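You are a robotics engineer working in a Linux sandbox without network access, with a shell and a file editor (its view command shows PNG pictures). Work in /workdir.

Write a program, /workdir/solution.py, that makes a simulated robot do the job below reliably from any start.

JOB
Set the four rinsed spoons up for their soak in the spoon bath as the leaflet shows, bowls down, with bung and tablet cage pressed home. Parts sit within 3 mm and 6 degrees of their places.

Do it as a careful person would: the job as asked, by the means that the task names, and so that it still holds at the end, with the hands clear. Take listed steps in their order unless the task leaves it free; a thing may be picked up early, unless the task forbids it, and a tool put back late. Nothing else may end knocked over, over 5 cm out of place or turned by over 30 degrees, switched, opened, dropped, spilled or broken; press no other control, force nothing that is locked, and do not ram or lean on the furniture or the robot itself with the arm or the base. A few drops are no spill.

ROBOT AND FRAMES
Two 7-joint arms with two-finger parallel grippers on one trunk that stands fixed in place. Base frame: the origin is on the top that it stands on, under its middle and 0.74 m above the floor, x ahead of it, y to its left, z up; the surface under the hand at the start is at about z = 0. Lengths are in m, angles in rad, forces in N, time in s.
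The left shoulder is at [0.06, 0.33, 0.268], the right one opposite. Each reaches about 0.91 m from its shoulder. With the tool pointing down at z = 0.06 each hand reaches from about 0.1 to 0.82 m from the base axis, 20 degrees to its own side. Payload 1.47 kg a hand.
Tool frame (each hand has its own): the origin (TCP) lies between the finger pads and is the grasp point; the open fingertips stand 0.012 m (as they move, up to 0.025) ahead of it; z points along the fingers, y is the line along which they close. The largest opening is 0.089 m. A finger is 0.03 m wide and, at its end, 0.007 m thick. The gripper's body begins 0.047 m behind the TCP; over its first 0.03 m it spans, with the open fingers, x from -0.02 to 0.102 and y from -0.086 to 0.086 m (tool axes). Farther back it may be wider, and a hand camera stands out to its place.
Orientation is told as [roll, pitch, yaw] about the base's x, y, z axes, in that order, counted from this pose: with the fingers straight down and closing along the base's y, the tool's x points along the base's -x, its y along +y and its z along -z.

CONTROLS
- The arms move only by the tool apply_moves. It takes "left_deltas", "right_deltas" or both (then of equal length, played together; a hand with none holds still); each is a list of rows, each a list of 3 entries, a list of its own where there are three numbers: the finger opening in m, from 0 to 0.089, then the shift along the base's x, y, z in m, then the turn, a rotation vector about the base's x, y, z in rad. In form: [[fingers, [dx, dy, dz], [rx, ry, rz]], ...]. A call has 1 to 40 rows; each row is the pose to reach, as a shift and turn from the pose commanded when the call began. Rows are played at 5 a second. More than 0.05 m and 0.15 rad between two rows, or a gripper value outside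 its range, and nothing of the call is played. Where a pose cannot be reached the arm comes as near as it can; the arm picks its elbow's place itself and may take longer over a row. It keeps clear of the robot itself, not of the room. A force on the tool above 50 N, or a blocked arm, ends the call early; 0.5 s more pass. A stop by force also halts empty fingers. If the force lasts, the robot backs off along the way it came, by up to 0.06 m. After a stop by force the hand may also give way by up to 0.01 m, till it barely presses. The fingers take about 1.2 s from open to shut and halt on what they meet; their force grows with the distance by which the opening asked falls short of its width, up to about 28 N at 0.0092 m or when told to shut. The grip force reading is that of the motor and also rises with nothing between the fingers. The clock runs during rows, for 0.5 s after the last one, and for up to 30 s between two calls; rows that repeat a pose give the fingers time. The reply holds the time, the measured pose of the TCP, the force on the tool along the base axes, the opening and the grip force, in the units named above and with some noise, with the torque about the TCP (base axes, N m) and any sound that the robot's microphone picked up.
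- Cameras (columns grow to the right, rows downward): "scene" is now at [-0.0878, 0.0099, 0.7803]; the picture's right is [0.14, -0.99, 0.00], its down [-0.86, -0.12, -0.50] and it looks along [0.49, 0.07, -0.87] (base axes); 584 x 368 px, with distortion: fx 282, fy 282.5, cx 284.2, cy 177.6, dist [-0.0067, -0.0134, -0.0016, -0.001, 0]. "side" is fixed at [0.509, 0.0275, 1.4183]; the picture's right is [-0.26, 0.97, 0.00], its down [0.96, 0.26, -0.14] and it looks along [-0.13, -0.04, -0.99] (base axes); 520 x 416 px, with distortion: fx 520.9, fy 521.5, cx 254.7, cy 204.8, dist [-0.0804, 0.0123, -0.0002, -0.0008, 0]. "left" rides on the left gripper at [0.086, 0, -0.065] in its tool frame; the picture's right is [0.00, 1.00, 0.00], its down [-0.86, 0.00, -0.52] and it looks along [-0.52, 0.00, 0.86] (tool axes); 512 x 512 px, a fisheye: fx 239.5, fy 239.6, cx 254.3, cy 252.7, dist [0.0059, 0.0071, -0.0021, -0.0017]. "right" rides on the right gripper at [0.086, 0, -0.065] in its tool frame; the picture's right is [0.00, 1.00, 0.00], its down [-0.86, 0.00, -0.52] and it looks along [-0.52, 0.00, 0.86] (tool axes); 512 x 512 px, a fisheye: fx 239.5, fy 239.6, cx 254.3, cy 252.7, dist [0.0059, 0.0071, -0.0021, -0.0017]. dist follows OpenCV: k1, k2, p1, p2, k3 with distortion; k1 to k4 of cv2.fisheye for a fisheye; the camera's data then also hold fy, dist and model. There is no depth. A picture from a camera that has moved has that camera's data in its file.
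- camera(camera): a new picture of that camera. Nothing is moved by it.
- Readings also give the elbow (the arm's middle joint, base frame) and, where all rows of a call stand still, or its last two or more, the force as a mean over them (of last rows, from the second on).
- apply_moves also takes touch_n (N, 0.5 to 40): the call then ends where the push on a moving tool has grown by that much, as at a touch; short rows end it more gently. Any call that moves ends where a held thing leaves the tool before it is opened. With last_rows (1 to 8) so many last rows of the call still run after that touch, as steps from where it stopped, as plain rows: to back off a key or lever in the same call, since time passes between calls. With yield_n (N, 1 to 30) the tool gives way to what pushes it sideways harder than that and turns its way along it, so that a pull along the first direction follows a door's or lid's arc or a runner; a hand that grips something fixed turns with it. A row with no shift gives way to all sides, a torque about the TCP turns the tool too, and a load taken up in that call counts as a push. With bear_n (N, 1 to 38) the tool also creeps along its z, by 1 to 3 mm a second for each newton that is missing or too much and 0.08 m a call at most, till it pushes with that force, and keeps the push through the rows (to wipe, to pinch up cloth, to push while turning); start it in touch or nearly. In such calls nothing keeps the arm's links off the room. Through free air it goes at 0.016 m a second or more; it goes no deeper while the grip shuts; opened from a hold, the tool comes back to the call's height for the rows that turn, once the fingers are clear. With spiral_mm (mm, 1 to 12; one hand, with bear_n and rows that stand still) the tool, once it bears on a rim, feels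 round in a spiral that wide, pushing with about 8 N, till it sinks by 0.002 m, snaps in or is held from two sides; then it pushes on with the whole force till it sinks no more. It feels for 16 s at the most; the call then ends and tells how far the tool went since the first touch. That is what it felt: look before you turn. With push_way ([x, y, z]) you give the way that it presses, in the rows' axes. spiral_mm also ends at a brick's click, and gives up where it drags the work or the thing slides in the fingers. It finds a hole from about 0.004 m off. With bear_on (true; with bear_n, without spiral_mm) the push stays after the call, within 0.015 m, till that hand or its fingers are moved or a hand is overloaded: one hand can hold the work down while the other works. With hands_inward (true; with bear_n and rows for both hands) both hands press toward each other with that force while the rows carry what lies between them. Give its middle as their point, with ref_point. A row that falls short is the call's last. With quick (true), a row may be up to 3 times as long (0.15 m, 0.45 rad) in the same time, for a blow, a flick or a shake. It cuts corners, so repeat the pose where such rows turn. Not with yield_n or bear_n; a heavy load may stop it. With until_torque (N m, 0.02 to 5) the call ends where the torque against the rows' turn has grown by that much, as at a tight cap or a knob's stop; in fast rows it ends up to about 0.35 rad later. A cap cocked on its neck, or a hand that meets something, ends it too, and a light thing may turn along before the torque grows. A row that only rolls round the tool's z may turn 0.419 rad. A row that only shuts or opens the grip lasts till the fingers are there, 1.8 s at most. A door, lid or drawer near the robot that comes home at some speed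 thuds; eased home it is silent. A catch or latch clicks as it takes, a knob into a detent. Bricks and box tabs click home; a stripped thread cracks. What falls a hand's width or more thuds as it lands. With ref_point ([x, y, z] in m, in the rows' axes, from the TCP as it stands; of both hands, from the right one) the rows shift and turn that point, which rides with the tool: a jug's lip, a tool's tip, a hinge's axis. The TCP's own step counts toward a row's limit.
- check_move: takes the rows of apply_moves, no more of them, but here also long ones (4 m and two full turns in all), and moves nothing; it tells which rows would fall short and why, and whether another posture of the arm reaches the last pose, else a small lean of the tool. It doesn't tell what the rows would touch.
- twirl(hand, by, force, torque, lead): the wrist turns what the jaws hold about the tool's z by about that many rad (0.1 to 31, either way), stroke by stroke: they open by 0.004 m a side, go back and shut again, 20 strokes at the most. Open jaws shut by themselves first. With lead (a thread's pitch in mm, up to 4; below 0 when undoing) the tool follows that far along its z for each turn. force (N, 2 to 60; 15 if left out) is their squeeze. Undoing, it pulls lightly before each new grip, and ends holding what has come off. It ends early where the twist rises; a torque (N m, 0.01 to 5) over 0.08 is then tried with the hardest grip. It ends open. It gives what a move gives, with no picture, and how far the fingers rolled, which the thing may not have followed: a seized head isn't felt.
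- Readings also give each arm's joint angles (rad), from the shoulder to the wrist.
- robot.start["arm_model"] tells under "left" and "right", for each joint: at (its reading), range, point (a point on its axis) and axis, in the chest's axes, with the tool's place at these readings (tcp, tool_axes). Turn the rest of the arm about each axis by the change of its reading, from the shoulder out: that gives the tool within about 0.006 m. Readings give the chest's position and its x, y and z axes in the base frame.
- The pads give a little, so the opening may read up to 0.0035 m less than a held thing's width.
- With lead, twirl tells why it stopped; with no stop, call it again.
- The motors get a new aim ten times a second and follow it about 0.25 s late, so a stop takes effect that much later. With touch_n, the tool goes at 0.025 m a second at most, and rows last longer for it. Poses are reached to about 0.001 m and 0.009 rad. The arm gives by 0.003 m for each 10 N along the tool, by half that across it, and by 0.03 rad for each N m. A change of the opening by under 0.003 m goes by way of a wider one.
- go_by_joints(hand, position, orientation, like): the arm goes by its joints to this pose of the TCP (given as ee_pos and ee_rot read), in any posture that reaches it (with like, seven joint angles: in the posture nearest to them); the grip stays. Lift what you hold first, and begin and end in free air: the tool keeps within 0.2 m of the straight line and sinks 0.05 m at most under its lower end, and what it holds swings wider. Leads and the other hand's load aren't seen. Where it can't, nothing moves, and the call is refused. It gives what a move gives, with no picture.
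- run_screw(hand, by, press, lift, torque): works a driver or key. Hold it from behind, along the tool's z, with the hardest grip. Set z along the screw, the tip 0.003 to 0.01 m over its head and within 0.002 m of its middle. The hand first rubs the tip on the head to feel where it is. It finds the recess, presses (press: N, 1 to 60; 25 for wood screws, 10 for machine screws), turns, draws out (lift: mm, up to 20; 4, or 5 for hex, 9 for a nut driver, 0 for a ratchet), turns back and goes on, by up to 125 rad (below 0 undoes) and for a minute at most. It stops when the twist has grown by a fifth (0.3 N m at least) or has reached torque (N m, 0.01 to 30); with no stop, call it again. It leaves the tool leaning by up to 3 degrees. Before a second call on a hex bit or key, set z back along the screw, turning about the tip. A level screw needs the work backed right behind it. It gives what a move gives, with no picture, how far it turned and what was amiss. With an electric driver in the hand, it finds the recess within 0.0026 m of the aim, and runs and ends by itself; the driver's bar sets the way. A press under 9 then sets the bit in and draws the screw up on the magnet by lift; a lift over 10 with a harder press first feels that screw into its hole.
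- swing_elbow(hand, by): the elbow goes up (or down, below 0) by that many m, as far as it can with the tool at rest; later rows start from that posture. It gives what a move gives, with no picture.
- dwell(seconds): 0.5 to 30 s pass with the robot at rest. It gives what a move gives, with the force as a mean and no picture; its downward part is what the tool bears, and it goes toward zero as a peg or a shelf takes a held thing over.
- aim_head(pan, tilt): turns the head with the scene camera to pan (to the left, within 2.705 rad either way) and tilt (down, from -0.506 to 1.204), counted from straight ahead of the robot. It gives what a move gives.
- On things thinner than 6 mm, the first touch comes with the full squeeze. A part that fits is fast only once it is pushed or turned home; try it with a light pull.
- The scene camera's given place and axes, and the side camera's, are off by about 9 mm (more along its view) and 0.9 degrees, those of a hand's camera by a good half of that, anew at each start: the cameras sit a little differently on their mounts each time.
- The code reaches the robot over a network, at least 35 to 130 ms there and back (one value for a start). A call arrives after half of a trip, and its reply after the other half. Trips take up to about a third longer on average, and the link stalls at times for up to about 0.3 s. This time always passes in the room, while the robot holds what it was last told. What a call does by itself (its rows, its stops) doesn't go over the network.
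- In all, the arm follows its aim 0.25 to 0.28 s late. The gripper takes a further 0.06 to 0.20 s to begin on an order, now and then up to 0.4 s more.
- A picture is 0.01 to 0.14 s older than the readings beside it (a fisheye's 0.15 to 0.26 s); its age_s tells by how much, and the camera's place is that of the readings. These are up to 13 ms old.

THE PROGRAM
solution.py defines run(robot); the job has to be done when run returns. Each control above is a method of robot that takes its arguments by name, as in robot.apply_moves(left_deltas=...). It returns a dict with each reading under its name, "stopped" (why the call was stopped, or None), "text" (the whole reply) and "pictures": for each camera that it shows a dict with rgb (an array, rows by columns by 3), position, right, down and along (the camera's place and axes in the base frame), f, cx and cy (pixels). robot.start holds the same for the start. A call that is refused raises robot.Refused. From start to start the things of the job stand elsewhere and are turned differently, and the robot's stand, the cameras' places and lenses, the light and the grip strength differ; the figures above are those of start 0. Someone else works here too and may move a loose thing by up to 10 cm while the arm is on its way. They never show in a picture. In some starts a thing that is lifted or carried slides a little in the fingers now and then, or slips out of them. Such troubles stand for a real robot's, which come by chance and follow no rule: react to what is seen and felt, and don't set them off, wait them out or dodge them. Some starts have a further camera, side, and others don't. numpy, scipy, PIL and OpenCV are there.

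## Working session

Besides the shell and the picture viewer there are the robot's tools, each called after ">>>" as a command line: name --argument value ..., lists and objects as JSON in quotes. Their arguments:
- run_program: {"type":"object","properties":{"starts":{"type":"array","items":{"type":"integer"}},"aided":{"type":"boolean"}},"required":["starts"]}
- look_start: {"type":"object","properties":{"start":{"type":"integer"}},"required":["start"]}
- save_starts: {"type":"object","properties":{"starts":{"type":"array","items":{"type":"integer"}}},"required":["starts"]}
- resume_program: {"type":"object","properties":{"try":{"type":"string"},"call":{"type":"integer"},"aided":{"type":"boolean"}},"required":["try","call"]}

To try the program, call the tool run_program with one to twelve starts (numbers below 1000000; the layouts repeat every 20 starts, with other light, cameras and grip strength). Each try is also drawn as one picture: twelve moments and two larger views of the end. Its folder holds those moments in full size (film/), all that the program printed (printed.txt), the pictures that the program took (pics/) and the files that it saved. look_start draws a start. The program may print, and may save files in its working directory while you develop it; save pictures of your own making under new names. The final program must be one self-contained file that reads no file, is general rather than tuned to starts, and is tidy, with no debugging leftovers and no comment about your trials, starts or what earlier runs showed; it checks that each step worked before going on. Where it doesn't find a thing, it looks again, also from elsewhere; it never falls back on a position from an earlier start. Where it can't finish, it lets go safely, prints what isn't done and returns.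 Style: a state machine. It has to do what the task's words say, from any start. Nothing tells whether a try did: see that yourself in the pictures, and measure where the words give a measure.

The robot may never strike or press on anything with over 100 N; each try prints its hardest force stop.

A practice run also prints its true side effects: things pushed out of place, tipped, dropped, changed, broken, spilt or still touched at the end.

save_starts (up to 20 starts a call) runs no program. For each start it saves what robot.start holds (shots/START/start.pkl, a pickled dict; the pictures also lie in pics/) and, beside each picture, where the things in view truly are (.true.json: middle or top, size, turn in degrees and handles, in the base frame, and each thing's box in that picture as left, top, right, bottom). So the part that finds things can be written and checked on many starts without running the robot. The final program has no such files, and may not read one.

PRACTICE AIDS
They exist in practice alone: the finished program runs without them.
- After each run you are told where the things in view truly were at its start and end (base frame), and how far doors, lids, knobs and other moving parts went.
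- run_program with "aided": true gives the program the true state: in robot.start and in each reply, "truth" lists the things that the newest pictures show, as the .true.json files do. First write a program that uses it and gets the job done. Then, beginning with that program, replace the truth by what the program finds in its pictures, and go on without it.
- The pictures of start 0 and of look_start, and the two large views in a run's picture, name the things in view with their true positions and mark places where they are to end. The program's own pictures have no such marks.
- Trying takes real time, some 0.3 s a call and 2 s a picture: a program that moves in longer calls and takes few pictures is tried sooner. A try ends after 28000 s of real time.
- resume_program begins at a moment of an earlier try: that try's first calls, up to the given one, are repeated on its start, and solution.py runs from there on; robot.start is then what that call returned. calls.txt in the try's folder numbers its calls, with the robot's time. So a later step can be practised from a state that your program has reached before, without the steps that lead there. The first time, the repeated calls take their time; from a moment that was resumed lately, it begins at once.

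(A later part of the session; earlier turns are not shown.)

```bash
cd /workdir; cat src/a_geometry.py src/b_vision.py
```

```text
"""Sets four spoons up in the spoon bath, with bung, tablet, cage, combs and weight bar."""
import copy
import heapq
import itertools
from dataclasses import dataclass, field, replace

import cv2
import numpy as np
from scipy.optimize import least_squares
from scipy.spatial import cKDTree
from scipy.spatial.transform import Rotation

# ---------------------------------------------------------------- geometry

MM = 0.001
X, Y, Z = np.eye(3)
TOOL_DOWN = np.diag([-1.0, 1.0, -1.0])


def unit(vectors):
    return vectors / (np.linalg.norm(vectors, axis=-1, keepdims=True) + 1e-12)


def wrap(angle):
    return (angle + np.pi) % (2 * np.pi) - np.pi


def turn(vector):
    return cv2.Rodrigues(np.asarray(vector, float))[0]


def turn_vector(matrix):
    return Rotation.from_matrix(matrix).as_rotvec()


def heading(yaw):
    return np.array([np.cos(yaw), np.sin(yaw), 0.0])


def bearing(vector):
    return np.arctan2(vector[1], vector[0])


class Pose:
    """A rigid placement: pose(points) maps points, a * b chains, ~a inverts."""

    def __init__(self, pos=(0, 0, 0), axes=np.eye(3)):
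        self.pos, self.axes = np.array(pos, float), np.array(axes, float)

    def __call__(self, points):
        return np.asarray(points) @ self.axes.T + self.pos

    def __mul__(self, other):
        return Pose(self(other.pos), self.axes @ other.axes)

    def __invert__(self):
        return Pose(-self.pos @ self.axes, self.axes.T)

    def __add__(self, shift):
        return Pose(self.pos + shift, self.axes)

    def back(self, distance):
        """Drawn back against its own z."""
        return self + -distance * self.axes[:, 2]

    def nudged(self, step):
        """Shifted by step[:3] and turned by step[3:], both in its own axes."""
        return self * Pose(step[:3], turn(step[3:]))

    def offset(self, other):
        """The step that nudges this pose onto the other."""
        return np.r_[(other.pos - self.pos) @ self.axes, turn_vector(self.axes.T @ other.axes)]


def tool_axes(yaw, pitch=0.0):
    return turn(yaw * Z) @ turn(pitch * Y) @ TOOL_DOWN


class Shape:
    """A solid made of lofts (stacks of rings, in mm), as triangles and samples of its convex edges."""

    def __init__(self, *lofts, spacing=2.5 * MM):
        triangles, edges = [], []
        for rings in lofts:
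            caps = rings[[0, -1]].mean(1, keepdims=True) + 0 * rings[:1]
            rings = np.concatenate([caps[:1], rings, caps[1:]]) * MM
            a, d = rings[:-1], rings[1:]
            b, c = np.roll(a, -1, 1), np.roll(d, -1, 1)
            normals = unit(np.cross(c - a, d - b))
            triangles += [np.stack(t, 2).reshape(-1, 3, 3) for t in ((a[1:], b[1:], c[1:]), (a[:-1], c[:-1], d[:-1]))]
            edges.append(np.stack([a[1:], b[1:], normals[1:], normals[:-1]], 2).reshape(-1, 4, 3))
            edges.append(np.stack([a, d, np.roll(normals, 1, 1), normals], 2).reshape(-1, 4, 3))
        self.triangles = np.concatenate(triangles)
        start, end, left, right = np.concatenate(edges).transpose(1, 0, 2)
        convex = np.sum(np.cross(left, right) * unit(end - start), 1) > 0.02
        counts = np.ceil(np.linalg.norm(end - start, axis=1) / spacing - 0.3).astype(int) * convex
        index = np.repeat(np.arange(len(counts)), counts)
        along = np.concatenate([(np.arange(n) + 0.5) / n for n in counts if n])[:, None]
        self.points = start[index] + along * (end - start)[index]
        self.tangents = unit(end - start)[index]
        self.faces = np.stack([left[index], right[index]])
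        self.sharp = np.sum(left * right, 1)[index] < 0.8
        random = np.random.default_rng(0)
        area = np.linalg.norm(np.cross(*(self.triangles[:, 1:] - self.triangles[:, :1]).transpose(1, 0, 2)), axis=1)
        chosen = self.triangles[random.choice(len(area), 400, p=area / area.sum())]
        self.skin = np.einsum("nk,nkd->nd", random.dirichlet([2, 2, 2], 400), chosen)
        self.cloud, self.middle = np.r_[self.points, self.skin], (self.points.min(0) + self.points.max(0)) / 2
        self.tree = cKDTree(self.cloud)

    def across(self, direction):
        """The same solid with only those edges that run roughly in this direction."""
        shape, keep = copy.copy(self), np.abs(self.tangents @ direction) > 0.8
        shape.points, shape.tangents, shape.faces, shape.sharp = self.points[keep], self.tangents[keep], self.faces[:, keep], self.sharp[keep]
        return shape

    def hides(self, eye, points):
        """Which points lie behind the solid as seen from the eye, all in its own frame."""
        corners = self.triangles - eye
        normal = np.cross(corners[:, 1] - corners[:, 0], corners[:, 2] - corners[:, 0])
        depth = np.sum(normal * corners[:, 0], 1)
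        corners, normal, depth = corners[depth < 0], normal[depth < 0], depth[depth < 0]
        rays = points - eye - 1.5 * MM * unit(points - eye)
        hit = rays @ normal.T < depth
        for i in range(3):
            hit &= rays @ np.cross(corners[:, i - 1], corners[:, i]).T < 0
        return hit.any(1)

    def outline(self, eye):
        """Indices of the edge samples that show from the eye."""
        facing = np.sum(self.faces * (eye - self.points), 2) > 0
        index = np.flatnonzero((facing[0] != facing[1]) | (facing[0] & self.sharp))
        return index[~self.hides(eye, self.points[index])]


def lathe(profile, centre=(0, 0), sides=28):
    """Loft round an upright axis from (radius, height) pairs."""
    circle = [heading(a) for a in np.arange(sides) * 2 * np.pi / sides]
    return np.array([[r * c + [*centre, z] for c in circle] for r, z in profile])


def beam(sections):
    """Loft along x from (x, width, bottom, top) sections."""
    return np.array([[[x, -w / 2, low], [x, w / 2, low], [x, w / 2, high], [x, -w / 2, high]]
                     for x, w, low, high in sections], float)


def tray(profile, half, corner):
    """Loft round a rounded rectangle from (outset, height) pairs."""
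    angles = np.radians([q + a for q in (0, 90, 180, 270) for a in (0, 30, 60, 90)])
    centres = np.repeat([[1, 1, 0], [-1, 1, 0], [-1, -1, 0], [1, -1, 0]], 4, 0) * [half[0] - corner, half[1] - corner, 0]
    return np.array([[c + (corner + out) * heading(a) + z * Z for c, a in zip(centres, angles)] for out, z in profile])


def comb(gap):
    flank = [(-gap / 2 - 4.8, 34), (-gap / 2, 25), (-gap / 2 + 0.01, 20)]
    notch = flank + [(-x, z) for x, z in flank[::-1]]
    top = [(-101, 34)] + [(middle + x, z) for middle in (-70.5, -23.5, 23.5, 70.5) for x, z in notch] + [(101, 34)]
    return Shape(beam([(x, 4.8, 0, z) for x, z in top]))


BUNG = Shape(lathe([(10.5, 0), (10.5, 4.5), (13.6, 4.51), (13.6, 6), (7.6, 6.01), (7.6, 16.7)]))
TABLET = Shape(lathe([(11.0, 0.2), (11.0, 12.6)]))
CAGE = Shape(lathe([(16, 15), (16, 0.3), (18.3, 0.3), (18.3, 17)], sides=36))
BAR = Shape(beam([(x, 7.3, 0, z) for x, z in ((-101, 9.3), (-19.4, 9.3), (-19.39, 37.7), (19.39, 37.7), (19.4, 9.3), (101, 9.3))]))
SPOON = Shape(beam([(x, w, 1.7, 3.8) for x, w in ((-94.7, 20.8), (-50, 18.4), (-43, 9.7), (44, 8.9), (58, 22.6))]),
              lathe([(20.2, 1)] + [(20.2 * np.cos(a), 2.8 + 20 * np.sin(a)) for a in np.arange(0, 1.5, 0.28)], (74.9, 0)))
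DRAIN, RING = (50.4, 9.05), (-48.1, -16.05)
MARKS = lathe([(10.85, 10.6), (10.85, 10.7)], DRAIN), lathe([(14.8, 6.1), (14.8, 6.2)], RING)
WALLS = tray([(2.5, 0), (2.5, 49), (7.2, 49.01), (7.2, 52), (0, 52), (0, 6)], (102.5, 104.5), 3)
FLOOR_MARKS, BATH, MARKED_BATH = Shape(*MARKS), Shape(WALLS, spacing=5 * MM), Shape(WALLS, *MARKS, spacing=3.5 * MM)
GUIDES = np.array([[x, y + side, top] for x in (-100, -96, 96, 100) for y, top in ((34, 46), (-16, 50), (-66, 46)) for side in (-7, 0, 7)]) * MM
SPOON_RAILS = np.array([[x, y, 1] for x in (-68, -64, -60, 33, 37, 41) for y in range(-27, 28, 3)]) * MM
COMB_RACK = np.array([[x, y, 10 * (abs(x) > 56)] for x in np.linspace(-72, 72, 31) for y in range(-56, 57, 4)]) * MM
COMB_RAILS = COMB_RACK[np.abs(COMB_RACK[:, 1]) < 21 * MM]
FLOOR, HALF_LENGTH, HALF_BATH = 6 * MM, 101 * MM, 102.5 * MM


# ---------------------------------------------------------------- pictures

CAMERA_PLACE = np.array([0.086, 0.0, -0.065])
BODY_ROW = 410
FINGER_PROFILE = [(0, 7, 13), (35, 11, 15), (42, 17, 15), (58, 33, 15), (72, 42, 15)]
OPPONENT = np.array([[1 / 3, 1 / 3, 1 / 3], [1, -1, 0], [-0.5, -0.5, 1]], np.float32)


def tip_reach(opening):
    """How far the fingertips stand ahead of the TCP."""
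    return np.sqrt(0.055 ** 2 - (opening / 2 - 0.0089) ** 2) - 0.0298


class View:
    """A hand camera's picture; it shares its arm's correction of the camera's mount."""

    def __init__(self, picture, tool, opening, mount):
        self.lens = {key: picture[key] for key in ("f", "fy", "cx", "cy", "dist")}
        u, _, vt = np.linalg.svd(np.array([picture[key] for key in ("right", "down", "along")]).T)
        self.nominal = Pose(picture["position"], u @ vt)
        self.tool, self.opening, self.mount = tool, opening, mount
        self.rgb = np.asarray(picture["rgb"], np.uint8)
        self.usable = self.clear_of_gripper()
        colours = self.rgb[self.usable][::7] + 4.0
        tint = colours / colours.mean(1, keepdims=True)
        neutral = np.abs(tint - np.median(tint, 0)).max(1) < 0.06
        self.grey = np.median(tint[neutral], 0) * np.median(colours[neutral])

    @property
    def camera(self):
        return self.nominal.nudged(self.mount)

    def pixels(self, points, camera=None):
        x, y, z = np.moveaxis((~(camera or self.camera))(points), -1, 0)
        radius = np.hypot(x, y) + 1e-12
        angle = np.arctan2(radius, z)
        scale = angle * np.polyval([*self.lens["dist"][::-1], 1], np.minimum(angle, 1.4) ** 2) / radius
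        return np.stack([self.lens["f"] * scale * x + self.lens["cx"], self.lens["fy"] * scale * y + self.lens["cy"]], -1)

    def clear_of_gripper(self):
        mask = cv2.circle(np.zeros(self.rgb.shape[:2], np.uint8), (256, 256), 270, 1, -1)
        for side, pair in itertools.product((1, -1), zip(FINGER_PROFILE, FINGER_PROFILE[1:])):
            corners = [[x * MM, side * (self.opening / 2 + y * MM), tip_reach(self.opening) - up * MM]
                       for up, out, half in pair for y in (0, out) for x in (-half, half)]
            cv2.fillConvexPoly(mask, cv2.convexHull(self.pixels(self.tool(corners)).round().astype(np.int32)), 0)
        mask[BODY_ROW:] = 0
        return cv2.erode(mask, np.ones((5, 5)), borderValue=0) > 0

    def sees(self, pixels):
        cols, rows = np.moveaxis(np.clip(pixels.round().astype(int), 0, np.array(self.usable.shape[::-1]) - 1), -1, 0)
        return self.usable[rows, cols]

    def shows(self, points):
        """Which points are in the picture and not behind the gripper."""
        pixels = self.pixels(points)
        between_fingers = np.abs((~self.tool)(points)[:, 1]) < self.opening / 2 + MM
        return self.sees(pixels) | (between_fingers & (pixels[:, 1] > 3) & (pixels[:, 1] < BODY_ROW))

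    def mapped(self, change):
        """The same view with its camera and tool carried over into another frame."""
        view = copy.copy(self)
        view.nominal, view.tool = change * self.nominal, change * self.tool
        return view

    def colours(self, pixels):
        """Brightness, red-green and blue-yellow at a grid of pixels, relative to the picture's grey."""
        image = ((self.rgb + np.float32(4)) / self.grey.astype(np.float32)) @ OPPONENT.T
        return cv2.remap(image, pixels.astype(np.float32), None, cv2.INTER_LINEAR)

    def edges(self, points, tangents, reach):
        """For each edge sample: the nearby edge pixel, the normal there and a weight from 0 to 1."""
        pixels = self.pixels(points)
        along = self.pixels(points + 0.1 * MM * tangents) - pixels
        length = np.linalg.norm(along, axis=1) * np.linalg.norm(points - self.camera.pos, axis=1) / (0.1 * MM * self.lens["f"])
        along = unit(along)
        normals = along @ [[0, 1], [-1, 0]]
        steps = np.arange(-reach - 2.5, reach + 2.6, 0.5)
        grid = pixels[:, None, None] + np.array([-1.2, 0, 1.2])[:, None, None] * along[:, None, None] \
            + steps[:, None] * normals[:, None, None]
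        strips = self.colours(grid.reshape(len(points), -1, 2)).reshape(*grid.shape[:3], 3)
        profile = strips.mean(1)
        across = np.linalg.norm(cv2.filter2D(profile, -1, np.array([[-1, -2, -3, -2, 0, 2, 3, 2, 1]]) / 18), axis=2)
        sideways = np.linalg.norm(strips[:, 2] - strips[:, 0], axis=2) / 2.4
        contrast = across / (profile[..., 0] + 0.25)
        clear = contrast ** 2 / (contrast ** 2 + 0.02 ** 2) / (1 + (sideways / (0.5 * across + 1e-6)) ** 2)
        before, middle, after = across[:, 4:-6], across[:, 5:-5], across[:, 6:-4]
        peak = (middle >= before) & (middle > after)
        shift = steps[5:-5] + 0.25 * (before - after) / np.minimum(before - 2 * middle + after, -1e-9)
        weight = clear[:, 5:-5] * peak
        best = np.argmax(weight * middle ** 0.3 * np.exp(-(steps[5:-5] / reach) ** 2), 1)
        shift, weight = (a[np.arange(len(best)), best] for a in (shift * peak, weight))
        return pixels + shift[:, None] * normals, normals, weight * (length > 0.3)


def fit(shape, pose, views, spread, reaches=(3, 2, 1.5, 1.5), screens=(), mount=None):
    """Moves the pose, within its spread (six standard deviations), onto the edges in the views.

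    Screens are (shape, pose) pairs that may hide it. A given mount is corrected too, in place.
    Returns the pose and the share of its outline that the pictures confirm.
    """
    prior, shown = pose, []
    for view in views:
        eye = view.camera.pos
        index = shape.outline((~pose)(eye))
        index = index[view.shows(pose(shape.points[index]))]
        for other, place in screens:
            index = index[~other.hides((~place)(eye), (~place * pose)(shape.points[index]))]
        if len(index) > 2:
            shown.append((view, shape.points[index], shape.tangents[index]))
    if not shown:
        return pose, 0.0
    stiffness = np.r_[1 / np.asarray(spread) ** 2, [] if mount is None else [1 / 0.01 ** 2] * 6]
    for reach in reaches:
        errors, slopes, weights = [], [], []
        for view, points, tangents in shown:
            found, normals, weight = view.edges(pose(points), tangents @ pose.axes.T, reach)
            pixels = view.pixels(pose(points))
            slope = np.stack([np.sum((view.pixels(pose(points) + 1e-6 * a) - pixels) * normals, 1) for a in np.eye(3)], 1) / 1e-6
            blocks = [(points, slope @ pose.axes)]
            if mount is not None:
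                blocks.append(((~view.camera * pose)(points), -slope @ view.camera.axes))
            slopes.append(np.hstack([m for arm, push in blocks for m in (push, np.cross(arm, push))]))
            errors.append(np.sum((found - pixels) * normals, 1))
            weights.append(weight)
        errors, slopes, weights = map(np.concatenate, (errors, slopes, weights))
        drift = np.r_[prior.offset(pose), [] if mount is None else mount]
        step = np.zeros(len(drift))
        for _ in range(6):
            trust = weights / (1 + ((errors - slopes @ step) / (reach / 3)) ** 2)
            step = np.linalg.solve(slopes.T @ (slopes * trust[:, None]) + np.diag(stiffness),
                                   slopes.T @ (trust * errors) - stiffness * drift)
        pose = pose.nudged(step[:6])
        if mount is not None:
            mount += step[6:]
    confirmed = weights * np.exp(-(errors - slopes @ step) ** 2)
    lengthwise = np.concatenate([np.abs(tangents[:, 0]) > 0.95 for _, _, tangents in shown])
    shares = [confirmed[group].sum() / (group.sum() + 3) for group in (lengthwise, ~lengthwise) if group.sum() > 5]
    return pose, np.prod(shares) ** (1 / len(shares)) if shares else 0.0
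```

```bash
cd /workdir; cat src/c_search.py src/d_arm.py
```

```text
# ---------------------------------------------------------------- finding things

CELL = 2.5 * MM


def some(items, count):
    """At most that many of the items, evenly spread."""
    return items[np.linspace(0, len(items) - 1, min(count, len(items))).astype(int)]


def tone(colours):
    """Log brightness and two hues from a view's colours."""
    light = np.maximum(colours[..., :1], 0.02)
    return np.concatenate([np.log(light + 0.03), colours[..., 1:] / (light + 0.15)], -1)


def likeness(tones, colour):
    """1 where the tones lie between the colour's two limits, falling to 0 outside."""
    low, high = np.array(colour, np.float32)
    outside = np.maximum(low - tones, 0) + np.maximum(tones - high, 0)
    return np.exp(-np.sum((outside / np.array([0.3, 0.1, 0.1], np.float32)) ** 2, -1))


class Overhead:
    """A view redrawn as if its camera looked straight down."""
    HALF, FOCUS = 260, 190

    def __init__(self, view):
        self.eye = view.camera.pos
        u, v = np.mgrid[-self.HALF:self.HALF, -self.HALF:self.HALF][::-1] / self.FOCUS
        pixels = view.pixels(self.eye + np.dstack([u, v, -np.ones_like(u)]))
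        self.tones = tone(view.colours(pixels))
        self.valid = cv2.erode(view.sees(pixels).astype(np.float32), np.ones((3, 3)))
        self.trust = self.valid / (1 + (u ** 2 + v ** 2) ** 3).astype(np.float32)

    def features(self, blur):
        """Edge direction (as a doubled angle), tones and ones, all weighted by trust."""
        gx, gy = (cv2.Sobel(self.tones, -1, *order, scale=1 / 8) for order in ((1, 0), (0, 1)))
        xx, xy, yy = (np.sum(a * b, 2) for a, b in ((gx, gx), (gx, gy), (gy, gy)))
        edges = cv2.GaussianBlur(np.dstack([xx - yy, 2 * xy]) / (xx + yy + 0.025 ** 2)[..., None], (0, 0), blur)
        return np.dstack([edges, self.tones, np.ones_like(xx)]) * self.trust[..., None]

    def onto(self, image, corner, size, height):
        """The image laid on a level grid at that height."""
        scale = self.FOCUS / (self.eye[2] - height)
        warp = np.c_[np.eye(2) * CELL * scale, self.HALF + (corner - self.eye[:2]) * scale]
        return cv2.warpAffine(image, warp, size, flags=cv2.INTER_LINEAR | cv2.WARP_INVERSE_MAP)


class Chart:
    """What several views agree on, level by level, over a rectangle of the table."""
    LEVEL, BORDER = 4 * MM, 66

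    def __init__(self, views, low, high, blur=0.7):
        self.low = np.array(low[:2], float)
        self.size = ((np.array(high[:2]) - self.low) / CELL).astype(int) + 1
        self.layers = [(sheet, sheet.features(blur)) for sheet in map(Overhead, views)]
        self.levels = {}

    def level(self, index):
        if index not in self.levels:
            total = sum(sheet.onto(image, self.low - self.BORDER * CELL, (self.size + 2 * self.BORDER).tolist(), index * self.LEVEL)
                        for sheet, image in self.layers)
            count = total[..., 5:]
            self.levels[index] = (total[..., :2] / (count + 0.15 * len(self.layers) ** 0.5)).transpose(2, 0, 1).copy(), \
                total[..., 2:5] / (count + 1e-3)
        return self.levels[index]

    def search(self, shape, colour, attitudes, yaws, count):
        """The best places, apart from each other, for the shape in any of the attitudes and yaws."""
        best, choice = np.zeros(self.size[::-1], np.float32), np.zeros(self.size[::-1], int)
        poses, alike = [], {}
        for attitude in attitudes:
            eye = (~attitude)([1e-3, 2e-3, 10])
            index = shape.outline(eye)
            index = index[np.hypot(*(shape.tangents[index] @ attitude.axes.T)[:, :2].T) > 0.7]
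            lengthwise = np.abs(shape.tangents[index, 0]) > 0.95
            index = np.r_[some(index[lengthwise], 28), some(index[~lengthwise], 16)]
            skin = shape.skin[~shape.hides(eye, shape.skin)][:12 if colour else 0]
            for yaw in yaws:
                pose = Pose(axes=turn(yaw * Z)) * attitude
                doubled = 2 * bearing(pose.axes @ shape.tangents[index].T)
                score = np.zeros_like(best)
                for (level, window), angle in zip(self.windows(pose(shape.points[index])), doubled):
                    for layer, weight in zip(self.level(level)[0], (np.cos(angle), np.sin(angle))):
                        cv2.scaleAdd(layer[window], -weight / len(index), score, score)
                if colour:
                    match = np.zeros_like(best)
                    for level, window in self.windows(pose(skin)):
                        if level not in alike:
                            alike[level] = likeness(self.level(level)[1], colour)
                        match += alike[level][window]
                    score *= 0.2 + 0.8 * match / len(skin)
                choice[score > best] = len(poses)
                np.maximum(best, score, out=best)
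                poses.append(pose)
        rows, cols = np.nonzero((best == cv2.dilate(best, np.ones((7, 7)))) & (best > 0))
        return [(poses[choice[rows[i], cols[i]]] + [*(self.low + CELL * np.array([cols[i], rows[i]])), 0], best[rows[i], cols[i]])
                for i in np.argsort(-best[rows, cols])[:count]]

    def windows(self, points):
        for col, row, level in (points / [CELL, CELL, self.LEVEL] + [self.BORDER, self.BORDER, 0]).round().astype(int):
            yield level, np.s_[row:row + self.size[1], col:col + self.size[0]]


def find_bath(views, low, high, rough=False):
    """The bath's pose, up to a quarter turn, and its score; rough allows for an uncorrected mount."""
    places = Chart(views, low, high, blur=2).search(BATH, None, [Pose()], np.radians(np.arange(0, 90, 2)), 2)
    spread = [0.01, 0.01, 0.01, 0.01, 0.01, 0.05] if rough else [0.01, 0.01, 0.001, 0.001, 0.001, 0.05]
    fits = [fit(BATH, pose.nudged([0, 0, 0, 0, 0, yaw]), views, spread, (8, 5, 3, 2)) for pose, _ in places for yaw in (0, np.pi / 2)]
    return max(fits, key=lambda found: found[1], default=(None, 0.0))


def nearest_turn(pose, like):
    """The quarter turn of the pose that is nearest to the other."""
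    return pose.nudged([0, 0, 0, 0, 0, np.round(pose.offset(like)[5] / (np.pi / 2)) * np.pi / 2])


def calibrate(views, guess):
    """Corrects the mount that the views share from the empty bath; returns the bath's pose and score."""
    mount, corners = views[0].mount, np.array([[-105, -105, 52], [105, -105, 52], [105, 105, 52], [-105, 105, 52]]) * MM
    sightings = [(view, *find_bath([view], guess.pos - 0.06, guess.pos + 0.06, rough=True)) for view in views]
    sightings = [(view.nominal, ~view.camera * nearest_turn(pose, guess)) for view, pose, score in sightings if score > 0.5]
    if len(sightings) < 3:
        return guess, 0.0

    def misfit(steps):
        places = [(camera.nudged(steps[:6]) * seen)(corners) for camera, seen in sightings]
        return np.r_[np.ravel(places - (guess + steps[6:9]).nudged([0, 0, 0, 0, 0, steps[9]])(corners)) / (2 * MM),
                     steps[:6] / 0.01, (guess.pos[2] + steps[8]) / MM]

    guess = Pose(guess.pos, turn(bearing(guess.axes[:, 0]) * Z))
    steps = least_squares(misfit, np.zeros(10), loss="soft_l1", x_scale=0.01).x
    mount[:] = steps[:6]

    def drain_light(pose):
        spots = [(view, view.pixels(pose([[*DRAIN, 8]] * np.array(MM)))) for view in views]
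        return np.median([view.colours(spot[None])[0, 0, 0] for view, spot in spots if view.sees(spot)[0]] or [9])

    pose = min(((guess + steps[6:9]).nudged([0, 0, 0, 0, 0, steps[9] + n * np.pi / 2]) for n in range(4)), key=drain_light)
    pose, marks = fit(FLOOR_MARKS, pose + -pose.pos[2] * Z, views, [0.01, 0.01, 2e-4, 2e-4, 2e-4, 0.1], (8, 6, 4, 3), mount=mount)
    pose, rim = fit(BATH, pose, views, [0.01, 0.01, 0.002, 0.002, 0.002, 0.1], (4, 3, 2, 1.5, 1.5), mount=mount)
    return pose, min(marks, rim)


def relief(views):
    """Points on whatever stands on the table, by stereo between level views a few centimetres apart."""
    first, *others = sheets = [Overhead(view) for view in views]
    images = [s.tones - cv2.GaussianBlur(s.tones, (0, 0), 4) for s in sheets]
    size, top = first.valid.shape, first.eye[2]
    nearness = np.arange(1 / (top + 0.03), 1 / 0.09, 0.09)
    heights = top - 1 / nearness
    costs = np.zeros((len(heights), *size), np.float16)
    for cost, height in zip(costs, heights):
        errors = []
        for sheet, image in zip(others, images[1:]):
            scale = (top - height) / (sheet.eye[2] - height)
            warp = np.c_[np.eye(2) * scale, first.HALF * (1 - scale) + (first.eye - sheet.eye)[:2] * first.FOCUS / (sheet.eye[2] - height)]
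            moved, valid = (cv2.warpAffine(a, warp, size, flags=cv2.INTER_LINEAR | cv2.WARP_INVERSE_MAP) for a in (image, sheet.valid))
            gap, power = (cv2.blur(cv2.transform(a, np.ones((1, 3))), (7, 7)) for a in ((moved - images[0]) ** 2, moved ** 2 + images[0] ** 2))
            errors.append(np.where(valid > 0.99, (gap + 0.0005) / (power + 0.0005), 1))
        cost[:] = np.mean(errors, 0)
    slope = np.hypot(*(cv2.Sobel(first.tones[..., 0], -1, *order, scale=1 / 8) for order in ((1, 0), (0, 1))))
    rows, cols = np.nonzero((slope > 0.03) & (first.valid > 0))
    costs = costs[:, rows, cols]
    best = costs[1:-1].argmin(0) + 1
    below, least, above = (costs[best + step, np.arange(len(best))].astype(float) for step in (-1, 0, 1))
    rival = np.where(np.abs(np.arange(len(heights))[:, None] - best) > 3, costs, 1).min(0)
    index = best + np.clip((below - above) / (2 * np.maximum(below - 2 * least + above, 1e-4)), -0.5, 0.5)
    rays = np.c_[(cols - first.HALF) / first.FOCUS, (rows - first.HALF) / first.FOCUS, -np.ones(len(rows))]
    points = first.eye + rays / np.interp(index, np.arange(len(heights)), nearness)[:, None]
    points = points[(least < 0.2) & (rival > 2 * least + 0.1) & (points[:, 2] > 8 * MM)]
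    return points[cKDTree(points).query_ball_point(points, 8 * MM, return_length=True) > 12]


def confirmed(clouds):
    """The stereo points that a second cloud bears out, and the others that lie in a large patch."""
    points = np.concatenate(clouds)
    twice = np.sum([cKDTree(cloud).query(points, distance_upper_bound=12 * MM)[0] < 1 for cloud in clouds], 0) > 1
    patch = np.concatenate([cKDTree(cloud).query_ball_point(cloud, 0.03, return_length=True) for cloud in clouds])
    return points[twice], points[~twice & (patch * (1 - points[:, 2] / 0.35) ** 2 > 60)]


# ---------------------------------------------------------------- the arms

WIDE, HIGH = 0.089, 0.28
OPEN_AIR, WALL = 0.48, 0.71  # how far ahead a swing may begin or end, and how far ahead any of the hand may go


def tool_yaw(axes):
    return np.arctan2(-axes[0, 1], axes[1, 1])


def backed(tool, height):
    """The tool drawn back along its fingers, or nearly, until it is that high."""
    way = -tool.axes[:, 2] * [1, 1, 0] / max(-tool.axes[2, 2], 0.8) + Z
    rise = max(height - tool.pos[2], 0)
    return tool + (way * min(rise, 0.12) + Z * max(rise - 0.12, 0))


class Arm:
    """One arm: its readings, its kinematics and its ways to move."""

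    def __init__(self, robot, side):
        self.robot, self.side = robot, side
        self.model = {key: np.array(value) for key, value in robot.start["arm_model"][side].items()}
        self.chest = Pose(robot.start["chest position"], np.transpose(robot.start["chest axes"]))
        self.shoulder = self.chest(self.model["point"][0])
        self.outward = np.sign(self.shoulder[1])
        self.mount, self.bias = np.zeros(6), np.zeros(3)
        self.grip = WIDE
        self.take(robot.start)

    def take(self, reply, aim=None):
        """Notes the readings, and the commanded pose, round which the tool wanders by a millimetre."""
        self.reply = reply
        angles = Rotation.from_euler("xyz", reply[self.side + "_ee_rot"])
        self.tool = Pose(reply[self.side + "_ee_pos"] - self.bias, angles.as_matrix() @ TOOL_DOWN)
        self.aim = aim or self.tool
        self.width = reply[self.side + "_grip_width"]
        self.joints = np.array(reply[self.side + "_joint angles"])
        self.force = np.array(reply.get(self.side + "_mean force", reply[self.side + "_ft_force"]))
        return reply

    def forward(self, joints):
        """The tool's pose at these joint angles, and its Jacobian."""
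        link, points, axes = self.chest, [], []
        for point, axis, angle in zip(self.model["point"], self.model["axis"], joints - self.model["at"]):
            points.append(link(point))
            axes.append(link.axes @ axis)
            step = turn(axis * angle)
            link = link * Pose(point - step @ point, step)
        tool = link * Pose(self.model["tcp"], self.model["tool_axes"].T)
        return tool, np.vstack([np.cross(axes, tool.pos - points).T, np.transpose(axes)])

    def facing(self, pos):
        """The tool's yaw at which the camera points away from the shoulder."""
        return bearing(pos - self.shoulder) + np.pi

    def twist(self, tool):
        return wrap(tool_yaw(tool.axes) - self.facing(tool.pos))

    def posture(self, goal):
        """How strained the arm is at the goal (infinite if out of reach), and its joint angles there."""
        mirror = -self.model["axis"][0][2]
        low, high = self.model["range"].T + np.array([[0.1], [-0.1]])
        best, across = (np.inf, None), 60 * max(0, -self.outward * goal.pos[1] - 0.15) ** 2
        for swivel in (0.0, -0.7, 0.7):
            q = np.array([-mirror * bearing(goal.pos - self.shoulder) - swivel, -0.3, swivel, 2.2, swivel / 2, 1.2, mirror * self.twist(goal)])
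            for _ in range(30):
                tool, jacobian = self.forward(q)
                error = np.r_[goal.pos - tool.pos, cv2.Rodrigues(goal.axes @ tool.axes.T)[0].ravel()]
                weight = np.array([0, 0, 1, 0, 1, 0, 0]) + 400.0 * ((q < low) | (q > high))
                wish = np.where(weight > 1, np.clip(q, low, high), 0) - q
                step = np.linalg.solve(1e6 * jacobian.T @ jacobian + np.diag(weight + 2), 1e6 * jacobian.T @ error + weight * wish)
                q = q + step * min(1.0, 0.4 / np.abs(step).max())
                if np.abs(step).max() < 0.004:
                    break
            if np.linalg.norm(error) < 0.002 and np.maximum(low - q, q - high).max() < 0.06:
                strain = q[2] ** 2 + q[4] ** 2 + 4 * np.maximum([abs(q[6]) - 2.5, 0.9 - q[3], q[3] / 2 - 1.4, -1.1 - q[1], -q[5]], 0).sum()
                best = min(best, (strain + across, q), key=lambda option: option[0])
                if strain < 0.3:
                    break
        return best

    def path(self, start, goal, step):
        """Poses on a straight line, turning the way round that the wrist can go."""
        spin = self.twist(goal) - self.twist(start) + wrap(self.facing(goal.pos) - self.facing(start.pos))
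        spin = wrap(spin) if abs(wrap(spin)) < 0.4 else spin
        spin *= np.linalg.norm(start.offset(goal)[3:]) > 0.4
        lean = turn_vector(turn(-spin * Z) @ goal.axes @ start.axes.T)
        count = int(max(np.linalg.norm(goal.pos - start.pos) / step, (abs(spin) + np.linalg.norm(lean)) / 0.12)) + 1
        return [Pose(start.pos + k * (goal.pos - start.pos), turn(k * spin * Z) @ turn(k * lean) @ start.axes)
                for k in np.arange(1, count + 1) / count]

    def rows(self, poses):
        return {self.side + "_deltas": [[float(self.grip), (pose.pos - self.aim.pos).tolist(),
                                         turn_vector(pose.axes @ self.aim.axes.T).tolist()] for pose in poses]}

    def play(self, poses, **options):
        start, goal = self.aim, poses[-1]
        reply = self.take(self.robot.apply_moves(**self.rows(poses), **options))
        way = goal.pos - start.pos
        if "row's line" in str(reply["stopped"]):
            goal = Pose(start.pos + unit(way) * (unit(way) @ (self.tool.pos - start.pos)), self.tool.axes)
        elif reply["stopped"] or "out of reach" in reply["text"] or not self.at(goal, 10 * MM, 0.08):
            return reply
        lag = goal.offset(self.tool)
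        excess = max(0, 1 - 1.5 * MM / (np.linalg.norm(lag[:3]) + 1e-9))
        self.aim = goal.nudged((0.2 * (np.linalg.norm(way) > 5 * MM) + 0.5 * excess) * lag)
        return reply

    def can_reach(self, goal):
        """Whether the robot itself leaves room for the tool at the goal."""
        text = self.robot.check_move(**self.rows([goal]))["text"]
        return "fall short" not in text or "another posture" in text

    def can_follow(self, stops):
        """Whether the arm can go straight from stop to stop, from its present posture."""
        poses = [pose for a, b in zip([self.aim, *stops], stops) for pose in self.path(a, b, 0.04)]
        return "fall short" not in self.robot.check_move(**self.rows(some(np.array(poses), 40)))["text"]

    def at(self, goal, shift=3 * MM, angle=0.03):
        offset = self.tool.offset(goal)
        return np.linalg.norm(offset[:3]) < shift and np.linalg.norm(offset[3:]) < angle

    def move(self, goal, step=0.03, rest=0, **options):
        """Goes straight to the goal; returns whether it got there unstopped."""
        while True:
            poses = self.path(self.aim, goal, step) + [goal] * rest
            if self.play(poses[:24], **options)["stopped"]:
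                return False
            if len(poses) <= 24:
                return self.at(goal, 8 * MM, 0.06)
            if not self.at(poses[23], 8 * MM, 0.06):
                return False

    def fingers(self, opening):
        self.grip = opening
        self.play([self.aim])

    def swing(self, goal):
        """Goes by the joints through free air, well away from the wall; returns whether it got there."""
        start, end = (pose + min(0, OPEN_AIR - pose.pos[0]) * X for pose in (self.aim, goal))
        _, joints = self.posture(end)
        if joints is None:
            return False
        if not self.at(start, 0.02, 0.1):
            self.move(start)
        try:
            self.take(self.robot.go_by_joints(hand=self.side, position=(end.pos + self.bias).tolist(), like=joints.tolist(),
                                              orientation=Rotation.from_matrix(end.axes @ TOOL_DOWN).as_euler("xyz").tolist()))
        except self.robot.Refused:
            return False
        return self.at(goal, 8 * MM, 0.06) or self.at(end, 8 * MM, 0.06) and self.move(goal)

    def follow(self, stops, step=0.04):
        """Goes straight from stop to stop if the joints allow it; returns whether it got there."""
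        return self.can_follow(stops) and all(self.at(stop) or self.move(stop, step) for stop in stops)

    def rise(self):
        """Draws back to above everything on the table."""
        return self.tool.pos[2] > HIGH - 0.03 or self.move(backed(self.aim, HIGH))

    def straighten(self):
        """Points the tool down again, high over the arm's own half of the table."""
        place = np.array([0.38, 0.24 * self.outward, 0.34])
        goal = Pose(place, tool_axes(self.facing(place)))
        return self.follow([goal]) or self.swing(goal)

    def park(self, aside=0.0):
        rest = Pose([0.30, 0.50 * self.outward, 0.36], tool_axes(1.9 * self.outward))
        if not self.at(rest, 0.02, 0.2):
            if aside:
                self.move(self.aim + aside * self.outward * Y)
            self.rise()
            if not self.swing(rest) and self.straighten():
                self.swing(rest)

    def look(self):
        self.take(self.robot.dwell(seconds=0.5), self.aim)
        picture = self.robot.camera(camera=self.side)["pictures"][self.side]
        return View(picture, self.tool + self.bias, self.width, self.mount).mapped(Pose(-self.bias))

    def viewpoint(self, eye, twist, pitch):
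        axes = tool_axes(self.facing(eye) + twist * self.outward, pitch)
        return Pose(eye - axes @ CAMERA_PLACE, axes)
```

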